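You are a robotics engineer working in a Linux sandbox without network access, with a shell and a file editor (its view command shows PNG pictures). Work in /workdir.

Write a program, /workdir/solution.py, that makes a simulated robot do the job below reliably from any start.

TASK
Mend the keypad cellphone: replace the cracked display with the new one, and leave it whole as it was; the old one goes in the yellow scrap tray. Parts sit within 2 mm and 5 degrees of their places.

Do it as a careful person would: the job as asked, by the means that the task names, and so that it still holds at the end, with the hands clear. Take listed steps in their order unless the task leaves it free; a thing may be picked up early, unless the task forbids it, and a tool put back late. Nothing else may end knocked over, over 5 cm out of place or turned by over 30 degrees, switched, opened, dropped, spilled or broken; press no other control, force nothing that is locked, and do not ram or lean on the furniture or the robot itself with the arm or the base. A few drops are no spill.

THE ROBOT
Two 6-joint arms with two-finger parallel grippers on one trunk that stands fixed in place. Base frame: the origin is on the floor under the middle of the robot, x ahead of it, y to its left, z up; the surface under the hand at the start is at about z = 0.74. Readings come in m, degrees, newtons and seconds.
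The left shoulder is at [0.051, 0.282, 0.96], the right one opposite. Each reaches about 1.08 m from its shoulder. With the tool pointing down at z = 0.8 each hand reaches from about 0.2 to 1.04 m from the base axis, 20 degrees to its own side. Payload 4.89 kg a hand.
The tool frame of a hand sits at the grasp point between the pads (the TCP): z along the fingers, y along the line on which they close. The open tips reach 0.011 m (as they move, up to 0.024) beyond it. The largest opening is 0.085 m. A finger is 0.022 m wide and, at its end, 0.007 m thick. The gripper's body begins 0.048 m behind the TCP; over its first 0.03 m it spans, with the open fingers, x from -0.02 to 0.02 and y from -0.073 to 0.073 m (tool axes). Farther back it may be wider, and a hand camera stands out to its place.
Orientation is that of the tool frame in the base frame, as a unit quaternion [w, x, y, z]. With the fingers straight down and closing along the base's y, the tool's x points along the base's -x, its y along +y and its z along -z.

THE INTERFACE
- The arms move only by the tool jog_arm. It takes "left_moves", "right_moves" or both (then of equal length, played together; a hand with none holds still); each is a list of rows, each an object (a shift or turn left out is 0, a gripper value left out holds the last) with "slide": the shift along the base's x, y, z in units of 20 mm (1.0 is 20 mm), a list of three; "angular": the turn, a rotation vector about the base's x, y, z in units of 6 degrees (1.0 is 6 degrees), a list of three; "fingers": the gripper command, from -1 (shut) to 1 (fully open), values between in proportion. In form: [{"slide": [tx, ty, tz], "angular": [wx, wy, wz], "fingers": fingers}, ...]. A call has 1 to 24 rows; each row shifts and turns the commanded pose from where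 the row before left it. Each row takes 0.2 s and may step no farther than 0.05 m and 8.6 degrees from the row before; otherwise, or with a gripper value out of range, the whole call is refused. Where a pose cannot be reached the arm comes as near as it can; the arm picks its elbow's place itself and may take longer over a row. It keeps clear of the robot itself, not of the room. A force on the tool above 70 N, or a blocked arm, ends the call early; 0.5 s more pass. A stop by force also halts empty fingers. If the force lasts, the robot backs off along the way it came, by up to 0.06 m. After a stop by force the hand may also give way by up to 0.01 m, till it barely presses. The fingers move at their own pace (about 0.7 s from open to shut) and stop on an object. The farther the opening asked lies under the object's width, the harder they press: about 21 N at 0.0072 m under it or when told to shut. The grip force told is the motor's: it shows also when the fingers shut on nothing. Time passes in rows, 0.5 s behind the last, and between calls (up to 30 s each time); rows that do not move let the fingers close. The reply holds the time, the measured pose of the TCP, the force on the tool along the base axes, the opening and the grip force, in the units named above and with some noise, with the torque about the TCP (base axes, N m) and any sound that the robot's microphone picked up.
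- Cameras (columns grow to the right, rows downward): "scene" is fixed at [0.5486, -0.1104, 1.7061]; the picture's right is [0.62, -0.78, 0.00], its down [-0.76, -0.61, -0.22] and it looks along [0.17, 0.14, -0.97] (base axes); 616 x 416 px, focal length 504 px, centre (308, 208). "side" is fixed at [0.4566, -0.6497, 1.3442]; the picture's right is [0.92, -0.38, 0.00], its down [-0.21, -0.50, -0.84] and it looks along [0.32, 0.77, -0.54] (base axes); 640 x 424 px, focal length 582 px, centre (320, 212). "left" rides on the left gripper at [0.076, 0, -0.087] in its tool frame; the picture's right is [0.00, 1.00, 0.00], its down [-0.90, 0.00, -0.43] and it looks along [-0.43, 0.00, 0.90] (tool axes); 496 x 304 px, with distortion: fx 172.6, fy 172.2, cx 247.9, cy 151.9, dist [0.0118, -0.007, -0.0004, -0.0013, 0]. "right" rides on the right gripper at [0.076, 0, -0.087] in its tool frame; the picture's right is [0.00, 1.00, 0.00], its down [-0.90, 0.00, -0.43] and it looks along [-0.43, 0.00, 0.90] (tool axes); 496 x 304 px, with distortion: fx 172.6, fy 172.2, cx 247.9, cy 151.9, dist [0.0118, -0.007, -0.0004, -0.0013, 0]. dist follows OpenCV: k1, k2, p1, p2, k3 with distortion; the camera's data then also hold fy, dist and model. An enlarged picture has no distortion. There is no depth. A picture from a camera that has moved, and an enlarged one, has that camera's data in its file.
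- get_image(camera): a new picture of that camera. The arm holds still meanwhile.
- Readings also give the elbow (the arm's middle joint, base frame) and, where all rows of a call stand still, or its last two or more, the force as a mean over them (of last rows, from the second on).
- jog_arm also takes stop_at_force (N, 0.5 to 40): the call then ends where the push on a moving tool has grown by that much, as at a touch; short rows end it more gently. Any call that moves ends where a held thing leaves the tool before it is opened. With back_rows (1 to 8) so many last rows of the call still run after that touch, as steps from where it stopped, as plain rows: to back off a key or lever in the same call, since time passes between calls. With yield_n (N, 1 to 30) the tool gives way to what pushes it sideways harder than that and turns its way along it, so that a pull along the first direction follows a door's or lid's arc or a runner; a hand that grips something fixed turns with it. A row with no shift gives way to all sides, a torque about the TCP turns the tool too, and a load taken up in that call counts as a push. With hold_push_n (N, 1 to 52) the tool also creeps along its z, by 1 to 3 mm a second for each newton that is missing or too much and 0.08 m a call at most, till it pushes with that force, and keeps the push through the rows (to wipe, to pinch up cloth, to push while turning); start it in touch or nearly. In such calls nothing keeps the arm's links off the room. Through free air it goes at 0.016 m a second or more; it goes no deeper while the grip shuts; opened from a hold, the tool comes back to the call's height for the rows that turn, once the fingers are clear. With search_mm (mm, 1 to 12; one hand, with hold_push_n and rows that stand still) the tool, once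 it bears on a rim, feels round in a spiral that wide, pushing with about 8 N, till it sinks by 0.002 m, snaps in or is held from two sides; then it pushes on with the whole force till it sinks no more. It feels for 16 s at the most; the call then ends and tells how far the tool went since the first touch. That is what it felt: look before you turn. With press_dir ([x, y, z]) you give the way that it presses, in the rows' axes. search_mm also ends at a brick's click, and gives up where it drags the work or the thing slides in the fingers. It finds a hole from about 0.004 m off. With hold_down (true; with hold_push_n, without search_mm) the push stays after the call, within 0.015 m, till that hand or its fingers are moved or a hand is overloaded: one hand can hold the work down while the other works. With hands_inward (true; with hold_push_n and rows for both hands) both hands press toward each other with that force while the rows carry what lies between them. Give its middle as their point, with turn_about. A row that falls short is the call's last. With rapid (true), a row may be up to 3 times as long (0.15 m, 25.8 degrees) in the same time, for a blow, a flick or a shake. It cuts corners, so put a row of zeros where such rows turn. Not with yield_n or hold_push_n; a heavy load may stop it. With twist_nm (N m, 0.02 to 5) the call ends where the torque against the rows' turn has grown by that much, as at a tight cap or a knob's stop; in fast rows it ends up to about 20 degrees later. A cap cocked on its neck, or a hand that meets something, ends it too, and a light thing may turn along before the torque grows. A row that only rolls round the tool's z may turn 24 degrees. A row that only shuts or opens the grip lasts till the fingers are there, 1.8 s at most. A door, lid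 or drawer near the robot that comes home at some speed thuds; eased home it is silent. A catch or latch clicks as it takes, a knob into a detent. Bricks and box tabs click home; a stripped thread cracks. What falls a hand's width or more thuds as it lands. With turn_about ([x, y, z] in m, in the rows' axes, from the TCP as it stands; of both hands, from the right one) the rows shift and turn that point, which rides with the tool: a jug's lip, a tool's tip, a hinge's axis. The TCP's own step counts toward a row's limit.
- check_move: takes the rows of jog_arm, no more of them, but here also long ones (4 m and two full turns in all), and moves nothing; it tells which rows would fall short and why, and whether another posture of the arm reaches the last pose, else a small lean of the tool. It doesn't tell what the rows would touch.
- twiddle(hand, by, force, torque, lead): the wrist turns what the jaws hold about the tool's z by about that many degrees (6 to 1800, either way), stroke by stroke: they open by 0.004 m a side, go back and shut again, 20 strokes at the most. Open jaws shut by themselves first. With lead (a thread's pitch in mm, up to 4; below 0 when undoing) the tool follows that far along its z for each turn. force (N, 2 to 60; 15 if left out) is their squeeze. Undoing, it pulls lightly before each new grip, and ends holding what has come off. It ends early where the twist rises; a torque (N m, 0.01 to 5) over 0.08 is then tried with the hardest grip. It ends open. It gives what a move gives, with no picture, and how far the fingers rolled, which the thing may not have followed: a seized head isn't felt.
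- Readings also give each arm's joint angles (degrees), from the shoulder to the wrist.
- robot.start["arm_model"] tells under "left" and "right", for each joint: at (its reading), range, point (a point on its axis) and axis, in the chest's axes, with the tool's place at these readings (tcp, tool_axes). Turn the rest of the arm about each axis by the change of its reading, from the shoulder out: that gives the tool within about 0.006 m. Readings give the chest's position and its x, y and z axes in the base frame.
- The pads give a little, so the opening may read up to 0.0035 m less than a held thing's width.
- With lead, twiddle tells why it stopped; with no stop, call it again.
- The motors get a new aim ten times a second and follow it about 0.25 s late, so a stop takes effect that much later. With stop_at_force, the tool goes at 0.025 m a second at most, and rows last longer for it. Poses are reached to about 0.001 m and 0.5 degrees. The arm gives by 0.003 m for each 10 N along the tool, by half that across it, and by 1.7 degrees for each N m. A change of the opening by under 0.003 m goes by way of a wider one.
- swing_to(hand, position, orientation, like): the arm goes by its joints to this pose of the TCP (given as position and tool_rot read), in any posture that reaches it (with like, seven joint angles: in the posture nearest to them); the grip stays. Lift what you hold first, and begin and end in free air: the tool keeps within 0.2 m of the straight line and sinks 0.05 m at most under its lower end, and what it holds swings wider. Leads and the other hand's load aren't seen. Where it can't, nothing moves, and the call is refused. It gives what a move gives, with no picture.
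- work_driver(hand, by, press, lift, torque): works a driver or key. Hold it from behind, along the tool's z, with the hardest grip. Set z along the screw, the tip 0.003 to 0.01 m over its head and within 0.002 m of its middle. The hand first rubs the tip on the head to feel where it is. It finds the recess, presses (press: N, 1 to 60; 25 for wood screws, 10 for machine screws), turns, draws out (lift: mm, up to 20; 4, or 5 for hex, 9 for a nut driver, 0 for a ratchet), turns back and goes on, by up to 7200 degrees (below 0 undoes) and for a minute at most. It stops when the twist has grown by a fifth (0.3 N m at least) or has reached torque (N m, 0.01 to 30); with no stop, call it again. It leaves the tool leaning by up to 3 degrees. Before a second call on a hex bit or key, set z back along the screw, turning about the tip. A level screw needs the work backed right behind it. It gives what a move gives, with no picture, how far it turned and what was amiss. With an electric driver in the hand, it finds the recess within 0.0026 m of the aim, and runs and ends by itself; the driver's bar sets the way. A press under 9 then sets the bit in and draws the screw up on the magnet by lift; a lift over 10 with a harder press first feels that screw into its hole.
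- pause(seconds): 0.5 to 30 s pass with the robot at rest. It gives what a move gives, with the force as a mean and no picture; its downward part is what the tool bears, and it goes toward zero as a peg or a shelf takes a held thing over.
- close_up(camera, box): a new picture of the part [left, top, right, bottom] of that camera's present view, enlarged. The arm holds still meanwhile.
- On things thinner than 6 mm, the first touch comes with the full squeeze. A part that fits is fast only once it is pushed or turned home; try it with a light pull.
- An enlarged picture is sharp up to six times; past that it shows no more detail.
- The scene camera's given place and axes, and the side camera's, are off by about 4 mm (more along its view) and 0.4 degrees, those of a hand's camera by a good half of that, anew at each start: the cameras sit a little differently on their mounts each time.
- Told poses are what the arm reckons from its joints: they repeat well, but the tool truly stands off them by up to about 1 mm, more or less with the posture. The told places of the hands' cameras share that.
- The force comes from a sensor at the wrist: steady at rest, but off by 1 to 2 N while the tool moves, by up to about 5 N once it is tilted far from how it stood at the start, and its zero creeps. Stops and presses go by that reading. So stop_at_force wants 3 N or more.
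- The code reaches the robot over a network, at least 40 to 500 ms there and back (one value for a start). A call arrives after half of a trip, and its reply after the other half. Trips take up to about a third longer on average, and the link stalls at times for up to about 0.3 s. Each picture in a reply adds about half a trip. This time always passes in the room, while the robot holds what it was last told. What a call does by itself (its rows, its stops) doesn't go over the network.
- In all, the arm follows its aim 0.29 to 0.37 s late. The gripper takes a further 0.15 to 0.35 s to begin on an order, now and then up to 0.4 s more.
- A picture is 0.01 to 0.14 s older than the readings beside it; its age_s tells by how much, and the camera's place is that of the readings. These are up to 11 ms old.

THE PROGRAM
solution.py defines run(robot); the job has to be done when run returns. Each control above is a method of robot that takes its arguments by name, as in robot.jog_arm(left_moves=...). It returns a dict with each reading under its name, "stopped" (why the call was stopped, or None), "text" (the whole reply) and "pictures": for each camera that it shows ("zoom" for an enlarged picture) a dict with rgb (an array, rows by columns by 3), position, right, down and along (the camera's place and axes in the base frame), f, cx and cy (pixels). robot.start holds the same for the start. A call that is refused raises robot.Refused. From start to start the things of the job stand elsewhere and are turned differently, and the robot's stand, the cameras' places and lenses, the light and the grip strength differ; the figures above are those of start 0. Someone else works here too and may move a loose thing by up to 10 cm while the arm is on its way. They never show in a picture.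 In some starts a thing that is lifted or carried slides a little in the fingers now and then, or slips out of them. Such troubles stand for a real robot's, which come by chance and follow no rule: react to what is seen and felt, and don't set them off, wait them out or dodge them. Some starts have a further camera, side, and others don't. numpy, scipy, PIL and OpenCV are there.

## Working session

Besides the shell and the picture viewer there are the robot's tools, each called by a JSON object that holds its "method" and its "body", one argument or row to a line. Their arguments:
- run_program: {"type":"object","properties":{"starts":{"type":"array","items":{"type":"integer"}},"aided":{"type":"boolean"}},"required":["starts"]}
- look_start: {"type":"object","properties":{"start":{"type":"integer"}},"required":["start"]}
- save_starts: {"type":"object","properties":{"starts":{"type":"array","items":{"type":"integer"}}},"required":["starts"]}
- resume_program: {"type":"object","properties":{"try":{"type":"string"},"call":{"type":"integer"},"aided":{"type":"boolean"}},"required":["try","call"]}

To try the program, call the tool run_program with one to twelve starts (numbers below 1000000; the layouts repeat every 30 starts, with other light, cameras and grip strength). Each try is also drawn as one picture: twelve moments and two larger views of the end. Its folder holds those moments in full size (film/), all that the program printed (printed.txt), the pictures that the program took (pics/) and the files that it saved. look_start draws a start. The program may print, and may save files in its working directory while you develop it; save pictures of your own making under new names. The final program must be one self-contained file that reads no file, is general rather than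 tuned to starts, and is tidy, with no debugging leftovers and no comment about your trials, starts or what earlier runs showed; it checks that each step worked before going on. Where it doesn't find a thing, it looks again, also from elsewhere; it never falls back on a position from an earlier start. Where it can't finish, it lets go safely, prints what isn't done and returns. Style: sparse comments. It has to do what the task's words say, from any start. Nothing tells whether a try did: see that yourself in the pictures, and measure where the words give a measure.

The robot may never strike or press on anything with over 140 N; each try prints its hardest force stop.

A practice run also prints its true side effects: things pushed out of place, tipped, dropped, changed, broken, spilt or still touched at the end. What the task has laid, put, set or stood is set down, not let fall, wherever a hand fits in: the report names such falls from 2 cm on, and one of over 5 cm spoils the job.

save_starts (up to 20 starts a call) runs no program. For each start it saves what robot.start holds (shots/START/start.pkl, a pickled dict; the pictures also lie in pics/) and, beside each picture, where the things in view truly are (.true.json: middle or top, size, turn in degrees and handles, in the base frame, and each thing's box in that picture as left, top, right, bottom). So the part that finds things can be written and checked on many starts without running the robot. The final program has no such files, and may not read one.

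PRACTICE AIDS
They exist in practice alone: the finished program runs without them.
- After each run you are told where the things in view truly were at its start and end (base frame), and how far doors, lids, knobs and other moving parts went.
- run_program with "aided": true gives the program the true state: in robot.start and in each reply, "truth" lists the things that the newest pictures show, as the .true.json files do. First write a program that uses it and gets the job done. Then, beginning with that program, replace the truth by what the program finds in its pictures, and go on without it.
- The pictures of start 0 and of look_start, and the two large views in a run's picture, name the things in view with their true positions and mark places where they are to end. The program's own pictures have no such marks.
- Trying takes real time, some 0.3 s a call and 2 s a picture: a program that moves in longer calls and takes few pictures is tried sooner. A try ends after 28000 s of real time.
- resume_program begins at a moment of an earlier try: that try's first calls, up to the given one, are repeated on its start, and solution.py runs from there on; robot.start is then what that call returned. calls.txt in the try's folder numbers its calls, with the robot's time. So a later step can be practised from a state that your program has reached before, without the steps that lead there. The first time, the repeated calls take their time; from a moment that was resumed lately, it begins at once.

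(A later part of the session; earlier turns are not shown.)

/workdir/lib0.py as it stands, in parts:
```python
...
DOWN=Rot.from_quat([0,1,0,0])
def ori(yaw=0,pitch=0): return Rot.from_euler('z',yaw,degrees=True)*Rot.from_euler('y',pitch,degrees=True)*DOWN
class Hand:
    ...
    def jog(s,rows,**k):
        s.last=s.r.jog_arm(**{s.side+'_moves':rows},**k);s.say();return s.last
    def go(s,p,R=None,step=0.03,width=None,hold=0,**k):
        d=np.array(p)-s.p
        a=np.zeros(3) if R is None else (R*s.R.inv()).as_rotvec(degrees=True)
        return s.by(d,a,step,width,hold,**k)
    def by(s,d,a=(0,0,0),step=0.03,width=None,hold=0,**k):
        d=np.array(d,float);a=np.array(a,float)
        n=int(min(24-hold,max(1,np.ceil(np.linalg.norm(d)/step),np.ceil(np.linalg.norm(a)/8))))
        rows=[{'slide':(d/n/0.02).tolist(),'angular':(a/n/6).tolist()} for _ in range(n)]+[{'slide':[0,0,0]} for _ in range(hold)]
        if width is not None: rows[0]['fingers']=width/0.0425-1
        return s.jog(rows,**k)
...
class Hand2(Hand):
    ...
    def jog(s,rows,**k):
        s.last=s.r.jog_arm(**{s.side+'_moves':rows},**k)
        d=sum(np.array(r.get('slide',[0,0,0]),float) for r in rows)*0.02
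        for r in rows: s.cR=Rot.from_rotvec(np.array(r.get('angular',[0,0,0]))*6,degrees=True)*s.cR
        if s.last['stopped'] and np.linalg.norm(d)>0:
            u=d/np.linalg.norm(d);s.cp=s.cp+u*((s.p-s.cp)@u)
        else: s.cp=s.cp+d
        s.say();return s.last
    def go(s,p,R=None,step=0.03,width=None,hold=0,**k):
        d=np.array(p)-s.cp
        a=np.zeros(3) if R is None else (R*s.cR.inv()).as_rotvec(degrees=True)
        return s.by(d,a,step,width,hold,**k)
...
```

```bash
cd /workdir; for s in 1 3 4 6 9 13 19 22; do echo "== $s"; grep -E "INHAND|heard|slip|left the|leaves" runs/009_start$s/log.txt | sed 's/ e \[.*w 0/ w 0/; s/  */ /g' | cut -c1-170; done; grep -A12 "PICK cracked" runs/009_start19/log.txt | sed 's/tq \[[^]]*\]//; s/  */ /g';  grep -A4 "PUT cracked" runs/009_start[39]/log.txt | sed 's/tq \[[^]]*\]//; s/  */ /g'; grep -A9 "PUT phone" runs/009_start1/log.txt | tail -9| sed 's/  */ /g'
```

```text
== 1
 t 30.6 p [0.7549 0.0249 0.8021] w 0.0502 36.4 ['heard: pop']
 INHAND [ 0.001 -0.0002 -0.0191] 0.0 0
 INHAND [ 0.0004 -0.0006 -0.021 ] 0.0 0
 INHAND [-0.0001 -0.0005 -0.0208] 0.0 0
 INHAND [ 0.0002 -0.0002 -0.021 ] 0.0 2
 INHAND [ 0.0006 -0.0004 -0.0209] 0.0 0
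 INHAND [ 0.0003 -0.0002 -0.0199] 0.0 0
== 3
 t 40.6 p [ 0.7551 -0.0253 0.8025] w 0.0499 27.1 ['heard: pop']
 INHAND [-0.0002 0.0006 -0.0193] 0.0 0
 INHAND [ 0.0005 -0.0001 -0.0209] 0.0 0
 INHAND [ 0.001 0.0004 -0.0223] 0.0 0
 INHAND [-0.0667 0.0707 -0.0585] 0.0 0
== 4
 t 30.6 p [0.6055 0.0748 0.8024] w 0.0502 39.8 ['heard: pop']
 INHAND [ 0.0001 0.0006 -0.0193] 0.0 0
 INHAND [-0.0005 -0.0002 -0.0206] 0.0 0
 INHAND [-0.0004 0.0001 -0.0221] 0.0 0
 INHAND [-0.0008 -0.0001 -0.021 ] 0.0 2
 INHAND [-0.0004 0.0001 -0.0199] 0.0 1
 INHAND [-0.0009 0. -0.0197] 0.0 0
 t 147.2 p [0.6053 0.0752 0.7968] w 0.0502 38.7 stopped in row 11 (left hand): the force on the tool changed ['heard: snap']
== 6
 t 33.9 p [0.7549 0.1248 0.8021] w 0.05 36.2 ['heard: pop']
 INHAND [ 0.0009 -0.0001 -0.0196] 0.0 0
 INHAND [-0.0009 0.0001 -0.0203] 0.0 0
 INHAND [ 0. -0.0002 -0.0223] 0.0 0
 INHAND [ 0.0002 0.0005 -0.0214] 0.0 3
 INHAND [ 0.0006 0.0005 -0.0213] 0.0 0
 INHAND [ 0.0009 -0.0002 -0.0191] 0.0 0
 t 162.1 p [0.7538 0.1248 0.7969] w 0.05 37.3 stopped in row 11 (left hand): the force on the tool changed ['heard: snap']
== 9
 t 38.1 p [0.6052 0.125 0.8022] w 0.0499 20.5 ['heard: pop']
 INHAND [ 0.0003 -0.0003 -0.0192] 0.0 0
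 INHAND [-0.0001 0.0003 -0.0209] 0.0 0
 INHAND [-0.0005 0. -0.0224] 0.0 0
 INHAND [-0.0712 0.0328 -0.0975] 0.0 0
== 13
 t 32.2 p [0.6058 0.0245 0.8023] w 0.0499 20.1 ['heard: pop']
 INHAND [-0.0007 0.0006 -0.0191] 0.0 0
 INHAND [-0.0003 0.0002 -0.0215] 0.0 0
 INHAND [ 0.0006 0.0003 -0.022 ] 0.0 0
 INHAND [-0.0005 0.0009 -0.0214] 0.0 2
 INHAND [-0.0001 0.0004 -0.0202] 0.0 1
 INHAND [-0.0003 0.0009 -0.0186] 0.0 0
== 19
 t 31.7 p [ 0.605 -0.0255 0.8021] w 0.05 19.3 ['heard: pop']
 INHAND [-0.0003 0.0003 -0.0195] 0.0 0
 INHAND [-0.0003 0.0008 -0.0204] 0.0 0
 INHAND [ 0.0263 0.2032 -0.0392] 0.0 0
== 22
 t 41.1 p [0.7555 0.074 0.8018] w 0.05 23.2 ['heard: pop']
 INHAND [-0.0006 -0.0007 -0.0191] 0.0 0
 INHAND [-0.001 -0.0006 -0.021 ] 0.0 0
 INHAND [-0.0003 0.0003 -0.0215] 0.0 0
 INHAND [-0.0008 -0.0003 -0.0204] 0.0 4
 INHAND [-0.0008 -0.0002 -0.02 ] 0.0 1
 INHAND [ 0.0002 -0.0005 -0.019 ] 0.0 0
 t 198.3 p [0.7546 0.0749 0.7965] w 0.05 23.4 ['heard: snap']
PICK cracked display
 t 67.1 p [ 0.6306 -0.0256 0.8202] e [-0.4 -0.6 0.2] r [0.23 0.11 0.11] f [-0.5 0.5 0.1] w 0.0432 0.0 []
 t 69.5 p [ 0.6305 -0.0258 0.7986] e [-0.5 -0.8 0.8] r [0.11 0.11 0.11] f [-0.7 -0.1 1. ] w 0.0432 0.1 []
 t 71.3 p [ 0.631 -0.026 0.8011] e [ 0. -1. 3.3] r [0.11 0. 0.11] f [-0.9 0.2 5.4] w 0.0257 1.1 []
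 t 73.5 p [ 0.6307 -0.0259 0.8041] e [-0.3 -0.9 0.3] r [0.11 0.11 0.11] f [-0.7 0.5 0.2] w 0.0251 0.1 []
 t 74.7 p [ 0.6307 -0.026 0.8153] e [-0.3 -1. 0.3] r [0.11 0.11 0.11] f [-0.8 -0.3 -0.3] w 0.0251 0.0 []
PUT cracked display
 t 77.1 p [ 0.6047 -0.2282 0.8152] e [-0.3 -0.2 0.2] r [0.23 0.11 0.11] f [-0.5 0.2 0.3] w 0.0251 0.1 []
 INHAND [ 0.0263 0.2032 -0.0392] 0.0 0
 t 79.4 p [ 0.6051 -0.2284 0.9006] e [ 0.1 -0.4 0.6] r [0. 0. 0.11] f [ 0.3 -0.2 -0.7] w 0.0853 0.1 []
runs/009_start3/log.txt:PUT cracked display
runs/009_start3/log.txt- t 95.3 p [ 0.76 -0.1794 0.8153] e [ 5. 48.6 0.3] r [-0.11 -0.34 0.23] f [0.8 0.3 0.1] w 0.0348 26.3 ['left hand out of reach, approached as far as the arm can: row 6 (row 6: joint 3 at its end (1 is at the shoulder); short by 0.02 m and 0.0 degrees)']
runs/009_start3/log.txt- MOVED cracked display [0.781, -0.025, 0.776] [0.761, -0.179, 0.793] -90.0 0
runs/009_start3/log.txt- INHAND [ 0.001 0.0004 -0.0223] 0.0 0
runs/009_start3/log.txt- t 98.1 p [ 0.7603 -0.1788 0.7914] e [ 5.3 49.2 11.6] r [-0.46 -0.46 0.11] f [-2.7 1.9 19.4] w 0.0348 26.4 []
--
runs/009_start9/log.txt:PUT cracked display
runs/009_start9/log.txt- t 89.6 p [0.6165 0.009 0.8154] e [11.5 87. 0.4] r [0.11 0.11 0. ] f [ 0. 0.4 -0.1] w 0.0348 20.8 ['left hand out of reach, approached as far as the arm can: row 5 (row 5: the arm would meet the other arm; short by 0.029 m and 0.0 degrees)']
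runs/009_start9/log.txt- MOVED cracked display [0.631, 0.125, 0.776] [0.616, 0.009, 0.793] -90.0 0
runs/009_start9/log.txt- INHAND [-0.0005 0. -0.0224] 0.0 0
runs/009_start9/log.txt- t 91.5 p [0.6163 0.0088 0.8091] e [11.3 86.8 29.3] r [0.11 0.11 0. ] f [-0.2 0.3 -0.1] w 0.0348 20.4 ['left hand out of reach, approached as far as the arm can: row 2 (row 2: the arm would meet the other arm; short by 0.009 m and 0.0 degrees)']
 t 143.3 p [0.7537 0.0252 0.8149] e [-0.8 0.2 -0.1] r [ 0. -0.11 0. ] f [-0.6 -0.4 -0.1] tq [0.05, -0.09, 0.01] w 0.0502 35.8 []
 MOVED phone fascia [0.756, -0.08, 0.75] [0.754, 0.025, 0.795] -90.0 0
 INHAND [ 0.0003 -0.0002 -0.0199] 0.0 0
 t 144.9 p [0.7537 0.0253 0.8021] e [-0.8 0.3 -0.3] r [0. 0. 0.] f [-0.7 0.4 0.5] tq [-0.05, -0.07, 0.01] w 0.0502 35.7 []
 t 147.0 p [0.7542 0.0252 0.7994] e [-0.3 0.2 0. ] r [ 0. -0.11 0. ] f [-0.1 -0.3 1.1] tq [0.03, -0.07, 0.02] w 0.0502 36.4 stopped in row 8 (left hand): the force on the tool changed []
 t 148.3 p [0.7546 0.0251 0.7992] e [0.1 0.1 3.8] r [ 0. -0.11 0. ] f [-1.1 0.3 7.6] tq [0.03, -0.05, 0.02] w 0.0502 36.3 []
 t 150.2 p [0.7545 0.0251 0.7993] e [-0. 0.1 3.9] r [0. 0. 0.] f [-0.9 -0.3 -0.1] tq [0.05, -0.13, 0.02] w 0.0585 0.1 []
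 t 151.7 p [0.7546 0.0249 0.8199] e [ 0.1 -0.1 -0.1] r [0. 0. 0.] f [ 0.4 -0.3 -0.1] tq [0.04, 0.07, -0.01] w 0.0585 0.0 []
 MOVED phone fascia [0.754, 0.025, 0.795] [0.755, 0.025, 0.779] -90.0 0
```

```bash
cd /workdir && for s in 1 3 4 6 9 13 19 22; do grep -m1 "stopped in" runs/009_start$s/log.txt | cut -c1-45; done; cat > tools/show.py <<'E'
import sys,pickle,numpy as np
from PIL import Image,ImageDraw
def mont(ims,cols,out,sc=1):
    ims=[i if isinstance(i,Image.Image) else Image.fromarray(i) for i in ims]
    ims=[i.resize((int(i.width*sc),int(i.height*sc)),Image.LANCZOS) for i in ims]
    w=max(i.width for i in ims);h=max(i.height for i in ims);rows=(len(ims)+cols-1)//cols
    M=Image.new('RGB',(w*cols,h*rows))
    for k,i in enumerate(ims): M.paste(i,((k%cols)*w,(k//cols)*h))
    M.save(out)
def lab(rgb,t):
    i=Image.fromarray(rgb);ImageDraw.Draw(i).text((3,3),t,fill=(255,255,0));return i
if __name__=='__main__':
    ims=[]
    for a in sys.argv[3:]:
        run,tag=a.split(':')
        for k,s in enumerate(pickle.load(open(f'runs/{run}/shots.pkl','rb'))):
            if tag in s['tag']: ims.append(lab(s['pic']['rgb'],f"{run} {k} {s['tag']}"))
    mont(ims,int(sys.argv[1]),'pics/m1.png',float(sys.argv[2]))
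E
python3 tools/show.py 3 1.2 "009_start19:hover crack" "009_start19:grip crack" "009_start22:grip crack" "009_start22:hover new" "009_start22:grip new" "009_start22:held new" 009_start22:fingers "009_start13:held display"
```

```text
 t 22.1 p [ 0.7544 -0.0749  0.7688] e [-0.6  
 t 28.8 p [ 0.7545 -0.1252  0.7686] e [-0.5 -
 t 22.1 p [ 0.6053 -0.0246  0.7692] e [0.3 0.
 t 24.4 p [0.7547 0.0247 0.7689] e [-0.3 -0.3
 t 27.1 p [0.6051 0.0248 0.7687] e [ 0.1 -0.2
 t 23.1 p [ 0.6057 -0.0754  0.7696] e [ 0.7 -
 t 22.5 p [ 0.6047 -0.1254  0.7684] e [-0.3 -
 t 29.3 p [ 0.7553 -0.0256  0.7687] e [ 0.3 -
```

View /workdir/pics/m1.png

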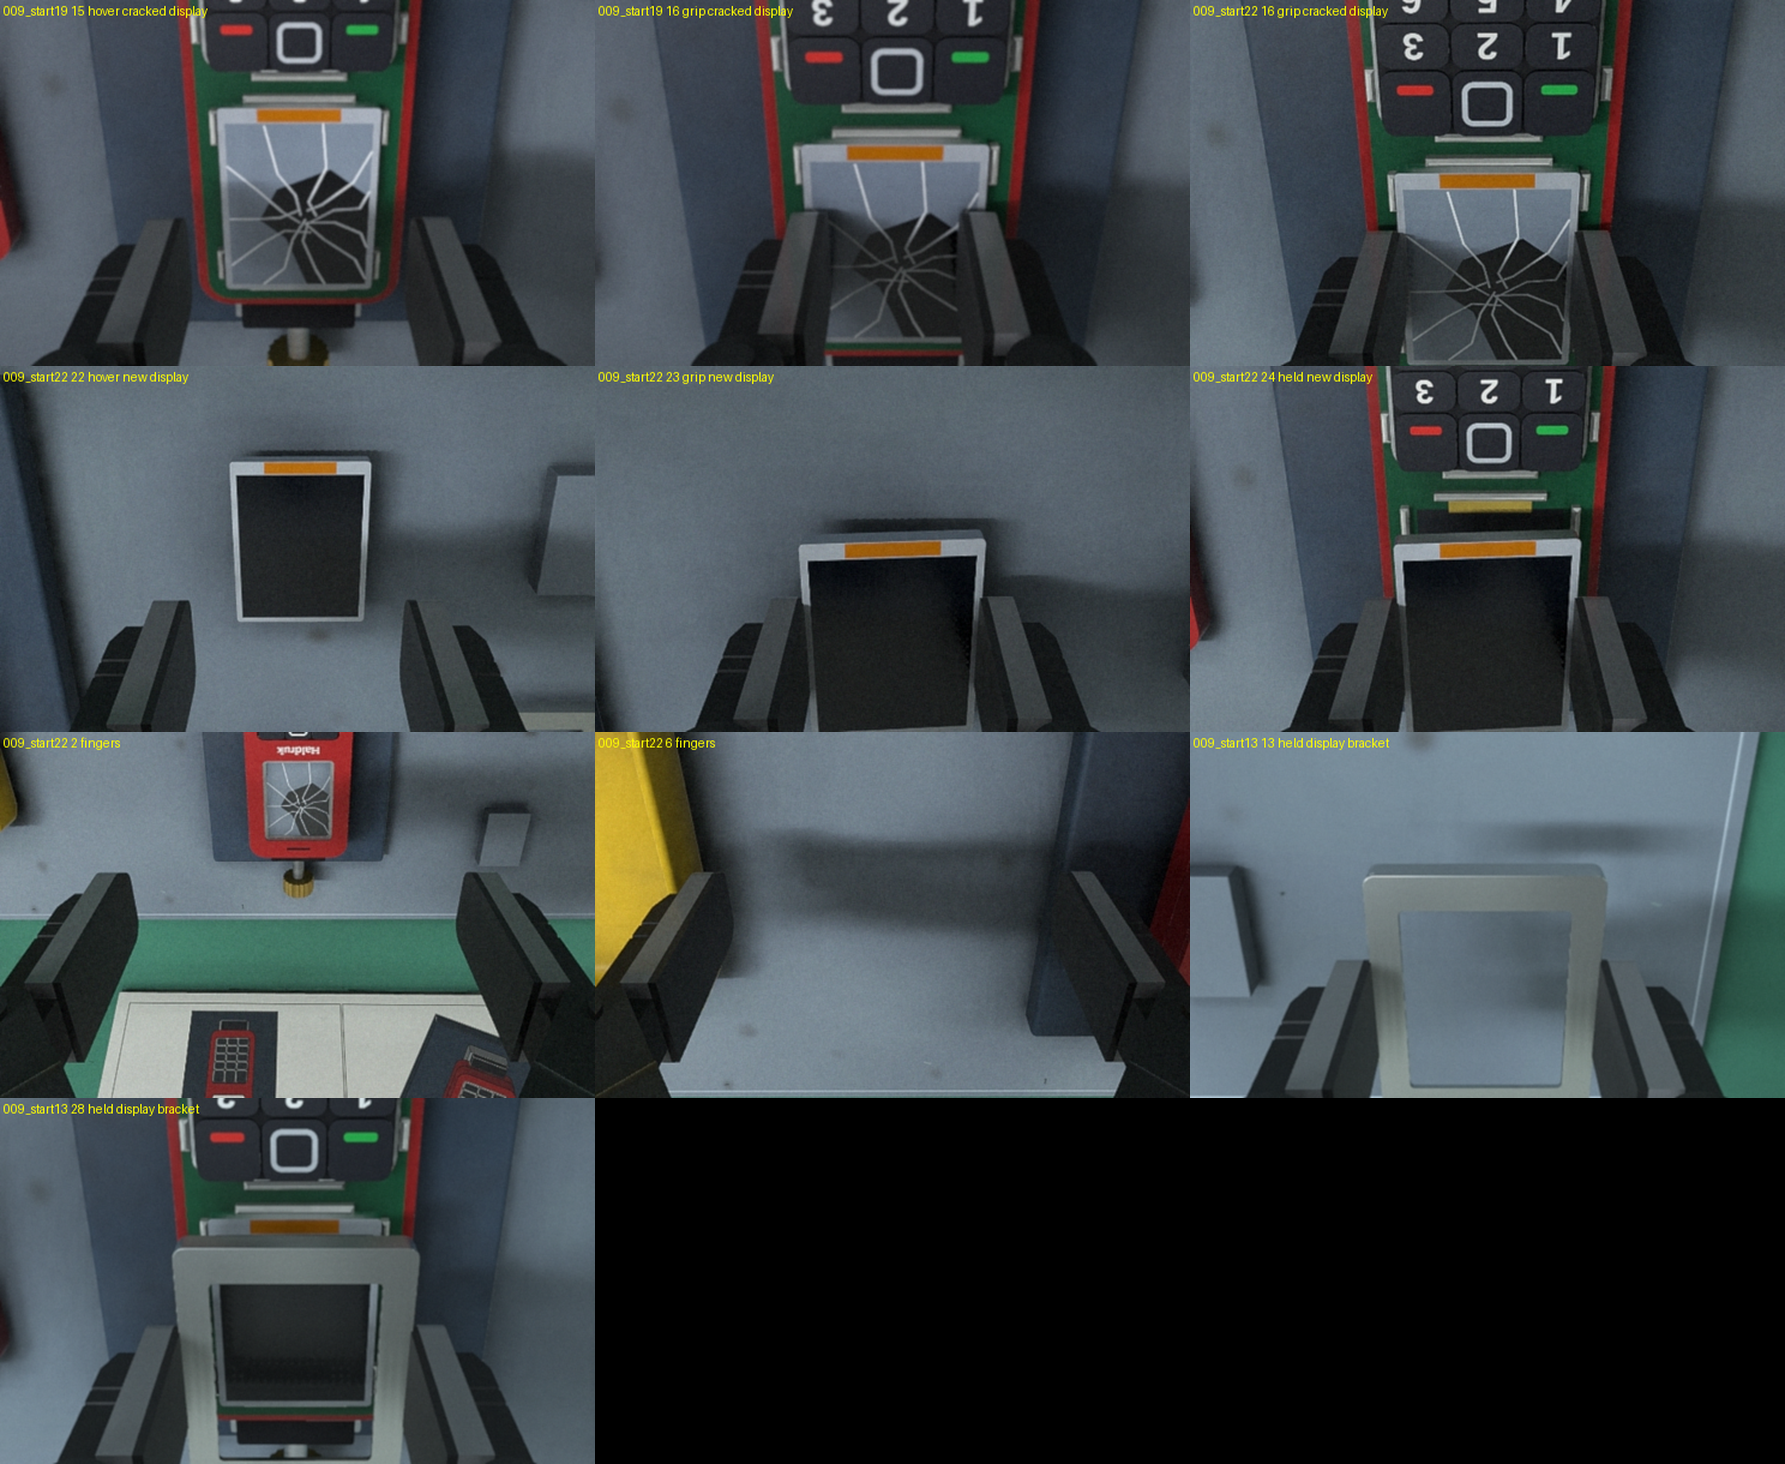

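```bash
cd /workdir && cat lib0.py > solution.py; cat >> solution.py <<'E'
import builtins
LOG=open('log.txt','w')
def print(*a,**k): builtins.print(*a,file=LOG,flush=True,**k)
def run(robot):
    h=Hand2(robot,'left');h.say=lambda *a:None
    P=np.array([0.75,0.03,0.83])
    def e(): return '(%.1f %.1f %.1f)'%tuple((h.p-P)*1000)
    h.go(P,ori(),hold=2);print('arrive',e())
    for i in range(5): h.by([0,0,0]);print(e(),end=' ')
    for i in range(3): h.last=robot.pause(seconds=2);print(e(),end=' ')
    for ax in range(3):
        print('\naxis',ax)
        for sg in [1]*8+[-1]*8:
            d=np.zeros(3);d[ax]=sg*0.0002;h.by(d);print('%.1f:'%((h.cp-P)[ax]*1000)+e(),end=' ')
    print('\nrepeat from above')
    for i in range(6):
        h.by([0,0,0.01]);h.by([0,0,-0.01],step=0.002);print(e(),end=' ')
    print('\nrepeat from above slow')
    for i in range(6):
        h.by([0,0,0.01]);h.by([0,0,-0.01],step=0.0007,stop_at_force=3);print(e(),end=' ')
    print('\nfrom random')
    rng=np.random.default_rng(0)
    for i in range(8):
        h.by(rng.uniform(0,0.02,3)-[0.01,0.01,0]);h.go(P);print(e(),end=' ')
    print('\ndescent')
    for i in range(14):
        h.by([0,0,-0.0005]);print(e(),end=' ')
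    h.go(P)
    print('\ndither')
    for i in range(6):
        h.by(rng.uniform(0,0.02,3)-[0.01,0.01,0]);h.go(P)
        pts=[np.zeros(3)]+[0.001*(1-k/12)*np.array([np.cos(k*1.57),np.sin(k*1.57),0]) for k in range(13)]
        h.jog([{'slide':(d/0.02).tolist()} for d in np.diff(pts,axis=0)]);print(e(),end=' ')
E
```

```text
(no output)
```

{"method": "run_program", "body": {
  "starts": [1],
  "aided": true
}}

```text
start 1: the program ran to its end; ended at 160 s after 130 calls; force stops 0; side effects: none; picture: runs/010_start1/film.png
truly, at the start (base frame, m): keypad middle [0.727, 0.025, 0.778], turned -90.0 degrees; new display middle [0.72, 0.145, 0.756], turned -90.0 degrees; display bracket middle [0.781, 0.025, 0.777], turned -90.0 degrees; phone fascia middle [0.755, 0.025, 0.777], turned -90.0 degrees; cracked display middle [0.781, 0.025, 0.776], turned -90.0 degrees; scrap top [0.755, -0.178, 0.75], turned -90.0 degrees; yellow scrap tray middle [0.755, -0.178, 0.757], turned -90.0 degrees; pink polishing cloth middle [0.74, -0.394, 0.758], its own corners [[0.743, -0.475, 0.741], [0.679, -0.381, 0.741], [0.708, -0.283, 0.752], [0.785, -0.447, 0.741]], 38% lying open; yellow screen cloth middle [0.734, 0.471, 0.76], its own corners [[0.772, 0.464, 0.741], [0.722, 0.553, 0.741], [0.692, 0.41, 0.745], [0.742, 0.353, 0.742]], 22% lying open; clamped keypad phone middle [0.763, 0.025, 0.761], turned -90.0 degrees; grey repair mat middle [0.765, 0.025, 0.747], turned -90.0 degrees
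truly, at the end (base frame, m): keypad middle [0.727, 0.025, 0.778], turned -90.0 degrees; new display middle [0.72, 0.145, 0.756], turned -90.0 degrees; display bracket middle [0.781, 0.025, 0.777], turned -90.0 degrees; phone fascia middle [0.755, 0.025, 0.777], turned -90.0 degrees; cracked display middle [0.781, 0.025, 0.776], turned -90.0 degrees; scrap top [0.755, -0.178, 0.75], turned -90.0 degrees; clamped keypad phone middle [0.763, 0.025, 0.761], turned -90.0 degrees; grey repair mat middle [0.765, 0.025, 0.747], turned -90.0 degrees; yellow scrap tray middle [0.755, -0.178, 0.757], turned -90.0 degrees; display change leaflet middle [1.037, 0.133, 0.873], turned -86.0 degrees; pink polishing cloth middle [0.74, -0.394, 0.758], its own corners [[0.743, -0.475, 0.741], [0.679, -0.381, 0.741], [0.708, -0.283, 0.752], [0.785, -0.447, 0.741]], 38% lying open; yellow screen cloth middle [0.734, 0.471, 0.76], its own corners [[0.772, 0.464, 0.741], [0.722, 0.553, 0.741], [0.692, 0.41, 0.745], [0.742, 0.353, 0.742]], 22% lying open
```

```bash
cd /workdir && cat runs/010_start1/log.txt
```

```text
arrive (-0.3 0.5 -0.5)
(-0.4 0.6 -0.4) (-0.4 0.6 -0.4) (-0.4 0.6 -0.4) (-0.4 0.6 -0.4) (-0.4 0.6 -0.4) (-0.4 0.6 -0.4) (-0.4 0.6 -0.4) (-0.4 0.6 -0.4) 
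axis 0
0.2:(-0.4 0.6 -0.4) 0.4:(-0.4 0.6 -0.4) 0.6:(0.4 0.8 -0.4) 0.8:(0.5 0.7 -0.3) 1.0:(0.5 0.7 -0.3) 1.2:(0.5 0.7 -0.3) 1.4:(0.5 0.7 -0.3) 1.6:(1.5 0.9 -0.5) 1.4:(1.6 0.8 -0.4) 1.2:(0.5 0.6 -0.2) 1.0:(0.5 0.7 -0.3) 0.8:(0.5 0.7 -0.3) 0.6:(0.5 0.7 -0.3) 0.4:(0.5 0.7 -0.3) 0.2:(-0.3 0.5 -0.1) 0.0:(-0.3 0.6 -0.1) 
axis 1
0.2:(-0.3 0.6 -0.1) 0.4:(-0.3 0.6 -0.1) 0.6:(-0.3 0.6 -0.1) 0.8:(-0.5 1.5 -0.1) 1.0:(-0.6 1.5 -0.1) 1.2:(-0.6 1.5 -0.1) 1.4:(-0.6 1.4 -0.1) 1.6:(-0.6 1.5 -0.1) 1.4:(-0.6 1.4 -0.1) 1.2:(-0.6 1.5 -0.1) 1.0:(-0.6 1.4 -0.1) 0.8:(-0.6 1.5 -0.1) 0.6:(-0.6 1.5 -0.1) 0.4:(-0.4 0.5 -0.4) 0.2:(-0.4 0.6 -0.4) 0.0:(-0.4 0.6 -0.4) 
axis 2
0.2:(-0.4 0.6 -0.4) 0.4:(-0.4 0.6 -0.4) 0.6:(-0.4 0.6 -0.4) 0.8:(-0.4 0.6 -0.4) 1.0:(-0.3 0.4 0.9) 1.2:(-0.3 0.4 0.8) 1.4:(-0.3 0.4 0.9) 1.6:(-0.3 0.5 0.8) 1.4:(-0.3 0.4 0.8) 1.2:(-0.3 0.4 0.8) 1.0:(-0.3 0.4 0.9) 0.8:(-0.3 0.4 0.8) 0.6:(-0.4 0.6 -0.3) 0.4:(-0.4 0.6 0.0) 0.2:(-0.4 0.6 0.0) 0.0:(-0.4 0.6 0.0) 
repeat from above
(-0.4 0.4 -0.1) (-0.2 0.4 -0.2) (-0.1 0.5 -0.2) (0.0 0.4 -0.4) (-0.3 0.4 -0.9) (-0.1 0.5 -0.9) 
repeat from above slow
(-0.5 0.2 -0.8) (-0.4 0.1 -1.7) (0.0 -0.1 -1.9) (-0.1 0.9 -2.6) (-0.1 0.6 -2.8) (-0.3 0.5 -3.6) 
from random
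(-0.3 0.6 -3.0) (-0.6 0.2 -2.9) (-0.3 1.0 -3.8) (-0.3 0.8 -3.0) (-0.3 1.0 -3.3) (-0.4 0.9 -3.1) (-0.1 0.6 -3.1) (-0.5 0.2 -3.3) 
descent
(-0.3 0.6 -3.5) (-0.5 0.7 -4.7) (-0.5 0.7 -4.6) (-0.5 0.6 -5.5) (-0.5 0.6 -5.4) (-0.3 0.6 -6.8) (-0.3 0.6 -6.7) (-0.4 0.6 -7.6) (-0.5 0.6 -7.5) (-0.3 0.6 -8.5) (-0.3 0.6 -8.4) (-0.2 0.5 -9.5) (-0.2 0.5 -9.4) (-0.4 0.5 -10.6) 
dither
(-0.7 0.5 -3.4) (-0.5 0.9 -3.5) (-0.4 0.5 -3.7) (0.0 0.6 -3.5) (-0.4 0.2 -3.3) (0.1 0.5 -3.2) 
```

```bash
cd /workdir && cat lib0.py > solution.py; cat >> solution.py <<'E'
def run(robot):
    h=Hand2(robot,'left');h.say=lambda *a:None
    P=np.array([0.75,0.03,0.85]);D={}
    def rec(k): D.setdefault(k,[]).append(np.r_[h.cp,h.p,h.last['clock']])
    h.go(P,ori(),hold=2)
    rng=np.random.default_rng(0)
    for i in range(50):
        h.go(P+rng.uniform(-0.008,0.008,3));rec('hop');h.by([0,0,0]);rec('hop0')
    for name,k in (('plain',{}),('hold',dict(hold=1)),('yield',dict(yield_n=30)),('stop',dict(stop_at_force=20)),('twist',dict(twist_nm=2)),('rapid',dict(rapid=True))):
        P=P+[0,0.02,0];h.go(P,hold=1)
        try:
            for sg in [1]*10+[-1]*10:
                h.by([sg*0.00017,0,0],**k);rec(name)
        except robot.Refused as e: print(name,e)
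    pickle.dump(D,open('D.pkl','wb'))
E
```

```text
(no output)
```

{"method": "run_program", "body": {
  "starts": [1],
  "aided": true
}}

```text
start 1: the program ran to its end; ended at 211 s after 227 calls; force stops 0; side effects: none; picture: runs/011_start1/film.png
truly, at the start (base frame, m): keypad middle [0.727, 0.025, 0.778], turned -90.0 degrees; new display middle [0.72, 0.145, 0.756], turned -90.0 degrees; display bracket middle [0.781, 0.025, 0.777], turned -90.0 degrees; phone fascia middle [0.755, 0.025, 0.777], turned -90.0 degrees; cracked display middle [0.781, 0.025, 0.776], turned -90.0 degrees; scrap top [0.755, -0.178, 0.75], turned -90.0 degrees; yellow scrap tray middle [0.755, -0.178, 0.757], turned -90.0 degrees; pink polishing cloth middle [0.74, -0.394, 0.758], its own corners [[0.743, -0.475, 0.741], [0.679, -0.381, 0.741], [0.708, -0.283, 0.752], [0.785, -0.447, 0.741]], 38% lying open; yellow screen cloth middle [0.734, 0.471, 0.76], its own corners [[0.772, 0.464, 0.741], [0.722, 0.553, 0.741], [0.692, 0.41, 0.745], [0.742, 0.353, 0.742]], 22% lying open; clamped keypad phone middle [0.763, 0.025, 0.761], turned -90.0 degrees; grey repair mat middle [0.765, 0.025, 0.747], turned -90.0 degrees
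truly, at the end (base frame, m): keypad middle [0.727, 0.025, 0.778], turned -90.0 degrees; new display middle [0.72, 0.145, 0.756], turned -90.0 degrees; display bracket middle [0.781, 0.025, 0.777], turned -90.0 degrees; phone fascia middle [0.755, 0.025, 0.777], turned -90.0 degrees; cracked display middle [0.781, 0.025, 0.776], turned -90.0 degrees; scrap top [0.755, -0.178, 0.75], turned -90.0 degrees; clamped keypad phone middle [0.763, 0.025, 0.761], turned -90.0 degrees; grey repair mat middle [0.765, 0.025, 0.747], turned -90.0 degrees; display change leaflet middle [1.037, 0.133, 0.873], turned -86.0 degrees; yellow scrap tray middle [0.755, -0.178, 0.757], turned -90.0 degrees; yellow screen cloth middle [0.734, 0.471, 0.76], its own corners [[0.772, 0.464, 0.741], [0.722, 0.553, 0.741], [0.692, 0.41, 0.745], [0.742, 0.353, 0.742]], 22% lying open; pink polishing cloth middle [0.74, -0.394, 0.758], its own corners [[0.743, -0.475, 0.741], [0.679, -0.381, 0.741], [0.708, -0.283, 0.752], [0.785, -0.447, 0.741]], 38% lying open; orange dusting cloth middle [0.979, 0.464, 0.757], its own corners [[0.951, 0.391, 0.752], [0.906, 0.455, 0.741], [0.943, 0.589, 0.744], [1.098, 0.478, 0.741]], 37% lying open
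```

```bash
cd /workdir && python3 - <<'E'
import pickle,numpy as np
np.set_printoptions(precision=1,suppress=True,linewidth=200)
D={k:np.array(v) for k,v in pickle.load(open('runs/011_start1/D.pkl','rb')).items()}
for k in ('hop','hop0'):
    d=D[k]*1000
    for a in range(3):
        fr=d[:,a]%1;o=np.argsort(fr);e=(d[:,3+a]-d[:,a])[o]
        print(k,a,'sd %.2f'%e.std(),e if k=='hop0' else '')
for k,d in D.items():
    if k[:3]!='hop': print(k,(d[:,3]-0.75)*1000,np.diff(d[:,6]).mean())
E
```

```text
hop 0 sd 0.29 
hop 1 sd 0.30 
hop 2 sd 0.24 
hop0 0 sd 0.26 [-0.  -0.4 -0.1  0.4 -0.1  0.2  0.2 -0.4  0.1  0.3 -0.3 -0.2 -0.6 -0.1  0.3 -0.1  0.   0.  -0.3  0.1 -0.  -0.3  0.3  0.3  0.2  0.4 -0.1  0.2 -0.1  0.4 -0.2  0.2 -0.4 -0.5 -0.   0.  -0.2 -0.4  0.2
 -0.2 -0.   0.4 -0.3  0.1  0.2 -0.4  0.3  0.1  0.1 -0.1]
hop0 1 sd 0.29 [ 0.1 -0.2 -0.7  0.5 -0.1  0.1 -0.4  0.4  0.3  0.2 -0.1 -0.2  0.4 -0.5  0.3 -0.4  0.3  0.   0.2 -0.   0.3 -0.1  0.  -0.2 -0.1 -0.   0.2  0.5  0.2 -0.3 -0.  -0.1  0.3  0.3 -0.2  0.3 -0.5 -0.2 -0.1
 -0.6  0.   0.2 -0.3 -0.3  0.1 -0.2 -0.2  0.2  0.4  0.1]
hop0 2 sd 0.23 [-0.4  0.1 -0.1 -0.2 -0.1  0.5 -0.   0.1  0.3 -0.1 -0.1  0.1 -0.2 -0.   0.2  0.3 -0.1  0.6 -0.2 -0.2 -0.1 -0.1  0.1  0.1 -0.1 -0.2 -0.5 -0.1 -0.2 -0.3  0.3 -0.1 -0.3  0.1  0.2  0.1  0.1  0.2 -0.2
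  0.1  0.2 -0.5 -0.5 -0.1 -0.3  0.  -0.2  0.2  0.   0.2]
plain [-0.1  0.8  0.8  0.8  0.8  0.8  2.   1.9  2.   2.   1.9  1.9  2.   2.   0.9  0.9  0.9  0.9  0.9 -0.1] 0.8947368421052632
hold [0.2 0.2 1.1 1.1 1.1 1.1 1.1 2.2 2.2 2.2 2.2 2.2 2.2 1.1 1.1 1.1 1.1 1.1 0.2 0.2] 1.094736842105263
yield [ 0.2  0.2  1.1  1.1  1.1  1.1  1.1  1.9  2.   2.   2.   2.   2.   1.2  1.2  1.2  1.2  1.2 -0.2 -0.2] 0.9105263157894743
stop [0.3 0.3 1.1 1.1 1.1 1.1 1.1 2.  2.  2.  2.  2.  2.  1.  1.  1.  1.  1.  0.1 0.1] 0.8947368421052632
twist [0.7 0.7 0.7 0.7 0.7 1.5 1.5 1.5 1.5 1.5 1.5 1.5 1.5 1.5 1.5 0.6 0.6 0.6 0.6 0.6] 0.8947368421052632
rapid [-0.3  0.6  0.5  0.5  0.5  1.7  1.7  1.7  1.7  1.7  1.7  1.7  1.7  1.7  1.7  0.6  0.6  0.6  0.6  0.6] 0.8947368421052632
```

```bash
cd /workdir && python3 - <<'E'
import pickle,numpy as np
np.set_printoptions(precision=1,suppress=True,linewidth=200)
D={k:np.array(v) for k,v in pickle.load(open('runs/011_start1/D.pkl','rb')).items()}
d=(D['hop'][1:,3:6]-D['hop0'][:-1,3:6])*1000
print((d-d.round()).std(0), d[:8].T)
E
cat lib0.py > solution.py; cat >> solution.py <<'E'
def run(robot):
    h=Hand2(robot,'left');h.say=lambda *a:None
    P=np.array([0.75,0.03,0.85])
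    h.go(P,ori(),hold=2)
    def e(p0): return '(%.1f %.1f %.1f | %.2f)'%(*((h.p-p0)*1000),(h.R*DOWN.inv()).as_rotvec(degrees=True)[2])
    for s in ([.2,0],[.3,0],[.5,0],[0,.3],[-.3,-.3],[.4,-.4],[-.15,.15],[1.3,0]):
        p0=h.p;a=np.radians(1);s=np.array(s)/1000
        h.by([0,0,0],[0,0,1],turn_about=[-s[1]/a,s[0]/a,0]);t=e(p0)
        h.by([0,0,0],[0,0,-1]);print(s*1000,t,e(p0))
    h.go(P,ori(30),hold=2);p0=h.p
    for i in range(10):
        h.by([0.0003,0,0]);print(e(p0),end='')
    print()
    for i in range(8):
        h.by([0.0003,0,0],turn_about=[0,0,-0.02]);print(e(p0),end='')
E
```

```text
[0.3 0.3 0.3] [[ -9.7   9.8   5.4  -1.9 -10.3   1.7  -2.4   7.7]
 [  9.4  -1.    0.4 -11.9  13.1  -7.    3.9  -4.1]
 [ 14.   -5.8  -8.7  11.5  -3.3  -7.9  10.5   5. ]]
```

{"method": "run_program", "body": {
  "starts": [1],
  "aided": true
}}

```text
start 1: the program ran to its end; ended at 36 s after 36 calls; force stops 0; side effects: none; picture: runs/012_start1/film.png
truly, at the start (base frame, m): keypad middle [0.727, 0.025, 0.778], turned -90.0 degrees; new display middle [0.72, 0.145, 0.756], turned -90.0 degrees; display bracket middle [0.781, 0.025, 0.777], turned -90.0 degrees; phone fascia middle [0.755, 0.025, 0.777], turned -90.0 degrees; cracked display middle [0.781, 0.025, 0.776], turned -90.0 degrees; scrap top [0.755, -0.178, 0.75], turned -90.0 degrees; yellow scrap tray middle [0.755, -0.178, 0.757], turned -90.0 degrees; pink polishing cloth middle [0.74, -0.394, 0.758], its own corners [[0.743, -0.475, 0.741], [0.679, -0.381, 0.741], [0.708, -0.283, 0.752], [0.785, -0.447, 0.741]], 38% lying open; yellow screen cloth middle [0.734, 0.471, 0.76], its own corners [[0.772, 0.464, 0.741], [0.722, 0.553, 0.741], [0.692, 0.41, 0.745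], [0.742, 0.353, 0.742]], 22% lying open; clamped keypad phone middle [0.763, 0.025, 0.761], turned -90.0 degrees; grey repair mat middle [0.765, 0.025, 0.747], turned -90.0 degrees
truly, at the end (base frame, m): keypad middle [0.727, 0.025, 0.778], turned -90.0 degrees; new display middle [0.72, 0.145, 0.756], turned -90.0 degrees; display bracket middle [0.781, 0.025, 0.777], turned -90.0 degrees; phone fascia middle [0.755, 0.025, 0.777], turned -90.0 degrees; cracked display middle [0.781, 0.025, 0.776], turned -90.0 degrees; scrap top [0.755, -0.178, 0.75], turned -90.0 degrees; clamped keypad phone middle [0.763, 0.025, 0.761], turned -90.0 degrees; grey repair mat middle [0.765, 0.025, 0.747], turned -90.0 degrees; yellow scrap tray middle [0.755, -0.178, 0.757], turned -90.0 degrees; display change leaflet middle [1.037, 0.133, 0.873], turned -86.0 degrees; pink polishing cloth middle [0.74, -0.394, 0.758], its own corners [[0.743, -0.475, 0.741], [0.679, -0.381, 0.741], [0.708, -0.283, 0.752], [0.785, -0.447, 0.741]], 38% lying open; yellow screen cloth middle [0.734, 0.471, 0.76], its own corners [[0.772, 0.464, 0.741], [0.722, 0.553, 0.741], [0.692, 0.41, 0.745], [0.742, 0.353, 0.742]], 22% lying open
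[0.2 0. ] (0.9 0.3 -0.3 | 1.15) (0.9 0.3 -0.3 | 0.11)
[0.3 0. ] (0.0 0.0 0.0 | 1.03) (0.0 0.0 0.0 | 0.00)
[0.5 0. ] (0.0 0.0 0.0 | 1.03) (0.0 0.0 0.0 | 0.00)
[0.  0.3] (0.0 0.0 0.0 | 1.03) (0.0 0.0 0.0 | 0.00)
[-0.3 -0.3] (0.0 -0.1 0.0 | 1.03) (0.0 -0.1 0.0 | -0.11)
[ 0.4 -0.4] (0.0 0.0 0.0 | 0.92) (0.0 0.0 0.0 | -0.11)
[-0.15  0.15] (0.0 0.0 0.0 | 0.92) (0.0 0.0 0.0 | -0.11)
[1.3 0. ] (1.2 -0.1 0.0 | 0.92) (1.7 0.0 0.2 | -0.11)
(0.0 0.0 0.1 | 29.80)(0.0 0.0 0.0 | 29.80)(1.0 0.3 -0.3 | 29.80)(1.1 0.2 -0.3 | 29.80)(1.1 0.2 -0.3 | 29.80)(1.1 0.2 -0.3 | 29.80)(1.8 -0.6 -0.1 | 29.80)(1.8 -0.5 0.0 | 29.80)(3.0 -0.2 0.1 | 29.80)(3.0 -0.2 0.1 | 29.80)
(3.0 -0.2 0.1 | 29.80)(3.0 -0.2 0.1 | 29.80)(4.0 0.0 0.1 | 29.80)(3.9 0.0 0.1 | 29.80)(3.9 0.0 0.1 | 29.80)(5.1 -0.1 0.0 | 29.80)(5.0 -0.1 0.0 | 29.80)(5.0 -0.1 0.0 | 29.80)
```

```bash
cd /workdir && python3 - <<'E'
import pickle,numpy as np
np.set_printoptions(precision=3,suppress=True,linewidth=200)
D={k:np.array(v) for k,v in pickle.load(open('runs/011_start1/D.pkl','rb')).items()}
p=D['hop0'][:,3:6]*1000;p-=p.mean(0)
g=np.arange(-1.5,1.5,0.015)
E=[np.exp(2j*np.pi*np.outer(g,p[:,a])).astype(np.complex64) for a in range(3)]
F=np.abs(np.einsum('in,jn,kn->ijk',*E,optimize=True))/len(p)
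from scipy.ndimage import maximum_filter
m=(F==maximum_filter(F,5))&(F>0.5)
for i in sorted(np.argwhere(m).tolist(),key=lambda i:-F[tuple(i)])[:12]: print(g[i],np.linalg.norm(g[i]).round(3),F[tuple(i)])
np.set_printoptions(precision=1)
for k in ('plain','hold','twist','rapid'): print(k,((D[k][:,3:6]-D[k][0,:3])*1000).T)
E
```

```text
[-0. -0. -0.] 0.0 1.0
[-1.2   -0.45  -0.495] 1.374 0.50377387
[1.2   0.45  0.495] 1.374 0.50377387
plain [[-0.3  0.6  0.6  0.6  0.6  0.6  1.8  1.7  1.8  1.8  1.7  1.7  1.8  1.8  0.7  0.7  0.7  0.7  0.7 -0.3]
 [-0.1  0.   0.   0.   0.   0.   0.   0.   0.   0.   0.   0.   0.   0.   0.   0.   0.   0.   0.  -0.2]
 [ 0.   0.  -0.1 -0.1 -0.1 -0.1 -0.2 -0.3 -0.3 -0.3 -0.3 -0.3 -0.3 -0.3 -0.1 -0.1 -0.1 -0.1 -0.1 -0.1]]
hold [[0.  0.  0.9 0.9 0.9 0.9 0.9 2.  2.  2.  2.  2.  2.  0.9 0.9 0.9 0.9 0.9 0.  0. ]
 [0.  0.  0.2 0.2 0.2 0.2 0.2 0.3 0.3 0.3 0.3 0.3 0.3 0.1 0.2 0.2 0.2 0.2 0.1 0.2]
 [0.  0.1 0.1 0.2 0.2 0.2 0.2 0.1 0.2 0.2 0.2 0.2 0.2 0.2 0.1 0.1 0.1 0.1 0.2 0.1]]
twist [[ 0.5  0.5  0.5  0.5  0.5  1.3  1.3  1.3  1.3  1.3  1.3  1.3  1.3  1.3  1.3  0.4  0.4  0.4  0.4  0.4]
 [ 0.   0.   0.   0.   0.   0.1  0.1  0.1  0.1  0.1  0.1  0.1  0.1  0.1  0.1 -0.1  0.   0.   0.   0. ]
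 [-0.3 -0.3 -0.3 -0.3 -0.3 -0.5 -0.5 -0.5 -0.5 -0.5 -0.5 -0.5 -0.5 -0.5 -0.5 -0.3 -0.4 -0.4 -0.4 -0.4]]
rapid [[-0.5  0.4  0.3  0.3  0.3  1.5  1.5  1.5  1.5  1.5  1.5  1.5  1.5  1.5  1.5  0.4  0.4  0.4  0.4  0.4]
 [ 0.4  0.4  0.3  0.3  0.3  0.3  0.3  0.3  0.3  0.3  0.3  0.3  0.3  0.3  0.3  0.2  0.3  0.3  0.3  0.3]
 [-0.3 -0.3 -0.2 -0.2 -0.2 -0.2 -0.2 -0.2 -0.2 -0.2 -0.2 -0.2 -0.2 -0.2 -0.2 -0.3 -0.2 -0.2 -0.2 -0.2]]
```

```bash
cd /workdir && cat lib0.py > solution.py; cat >> solution.py <<'E'
def run(robot):
    h=Hand2(robot,'left');h.say=lambda *a:None
    P=np.array([0.70,0.03,0.85]);D={}
    h.go(P,ori(),hold=2)
    def rec(k): D.setdefault(k,[]).append(np.r_[h.cp-P,h.p-P,np.array(h.last['left_joint angles'])/1000]*1000)
    rng=np.random.default_rng(0)
    for sg in [1]*40+[-1]*40:
        h.by([sg*0.0001,0,0]);rec('sweep')
    for i in range(60):
        h.go(P+rng.uniform(-0.008,0.008,3).round(4),hold=1);rec('far')
        h.go(P+rng.uniform(-0.001,0.001,3).round(4)*(i>=20),hold=1);rec('near')
    h.go(P,hold=1)
    for i in range(12):
        h.by([0.001,0,0],hold=1);rec('mm')
    for i in range(12):
        h.by([0.0001,0,-0.002],hold=1);rec('diag')
    pickle.dump(D,open('D.pkl','wb'))
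E
```

```text
(no output)
```

{"method": "run_program", "body": {
  "starts": [1],
  "aided": true
}}

```text
start 1: the program ran to its end; ended at 234 s after 226 calls; force stops 0; side effects: none; picture: runs/013_start1/film.png
truly, at the start (base frame, m): keypad middle [0.727, 0.025, 0.778], turned -90.0 degrees; new display middle [0.72, 0.145, 0.756], turned -90.0 degrees; display bracket middle [0.781, 0.025, 0.777], turned -90.0 degrees; phone fascia middle [0.755, 0.025, 0.777], turned -90.0 degrees; cracked display middle [0.781, 0.025, 0.776], turned -90.0 degrees; scrap top [0.755, -0.178, 0.75], turned -90.0 degrees; yellow scrap tray middle [0.755, -0.178, 0.757], turned -90.0 degrees; pink polishing cloth middle [0.74, -0.394, 0.758], its own corners [[0.743, -0.475, 0.741], [0.679, -0.381, 0.741], [0.708, -0.283, 0.752], [0.785, -0.447, 0.741]], 38% lying open; yellow screen cloth middle [0.734, 0.471, 0.76], its own corners [[0.772, 0.464, 0.741], [0.722, 0.553, 0.741], [0.692, 0.41, 0.745], [0.742, 0.353, 0.742]], 22% lying open; clamped keypad phone middle [0.763, 0.025, 0.761], turned -90.0 degrees; grey repair mat middle [0.765, 0.025, 0.747], turned -90.0 degrees
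truly, at the end (base frame, m): keypad middle [0.727, 0.025, 0.778], turned -90.0 degrees; new display middle [0.72, 0.145, 0.756], turned -90.0 degrees; display bracket middle [0.781, 0.025, 0.777], turned -90.0 degrees; phone fascia middle [0.755, 0.025, 0.777], turned -90.0 degrees; cracked display middle [0.781, 0.025, 0.776], turned -90.0 degrees; scrap top [0.755, -0.178, 0.75], turned -90.0 degrees; clamped keypad phone middle [0.763, 0.025, 0.761], turned -90.0 degrees; grey repair mat middle [0.765, 0.025, 0.747], turned -90.0 degrees; yellow scrap tray middle [0.755, -0.178, 0.757], turned -90.0 degrees; display change leaflet middle [1.037, 0.133, 0.873], turned -86.0 degrees; pink polishing cloth middle [0.74, -0.394, 0.758], its own corners [[0.743, -0.475, 0.741], [0.679, -0.381, 0.741], [0.708, -0.283, 0.752], [0.785, -0.447, 0.741]], 38% lying open; yellow screen cloth middle [0.734, 0.471, 0.76], its own corners [[0.772, 0.464, 0.741], [0.722, 0.553, 0.741], [0.692, 0.41, 0.745], [0.742, 0.353, 0.742]], 22% lying open
```

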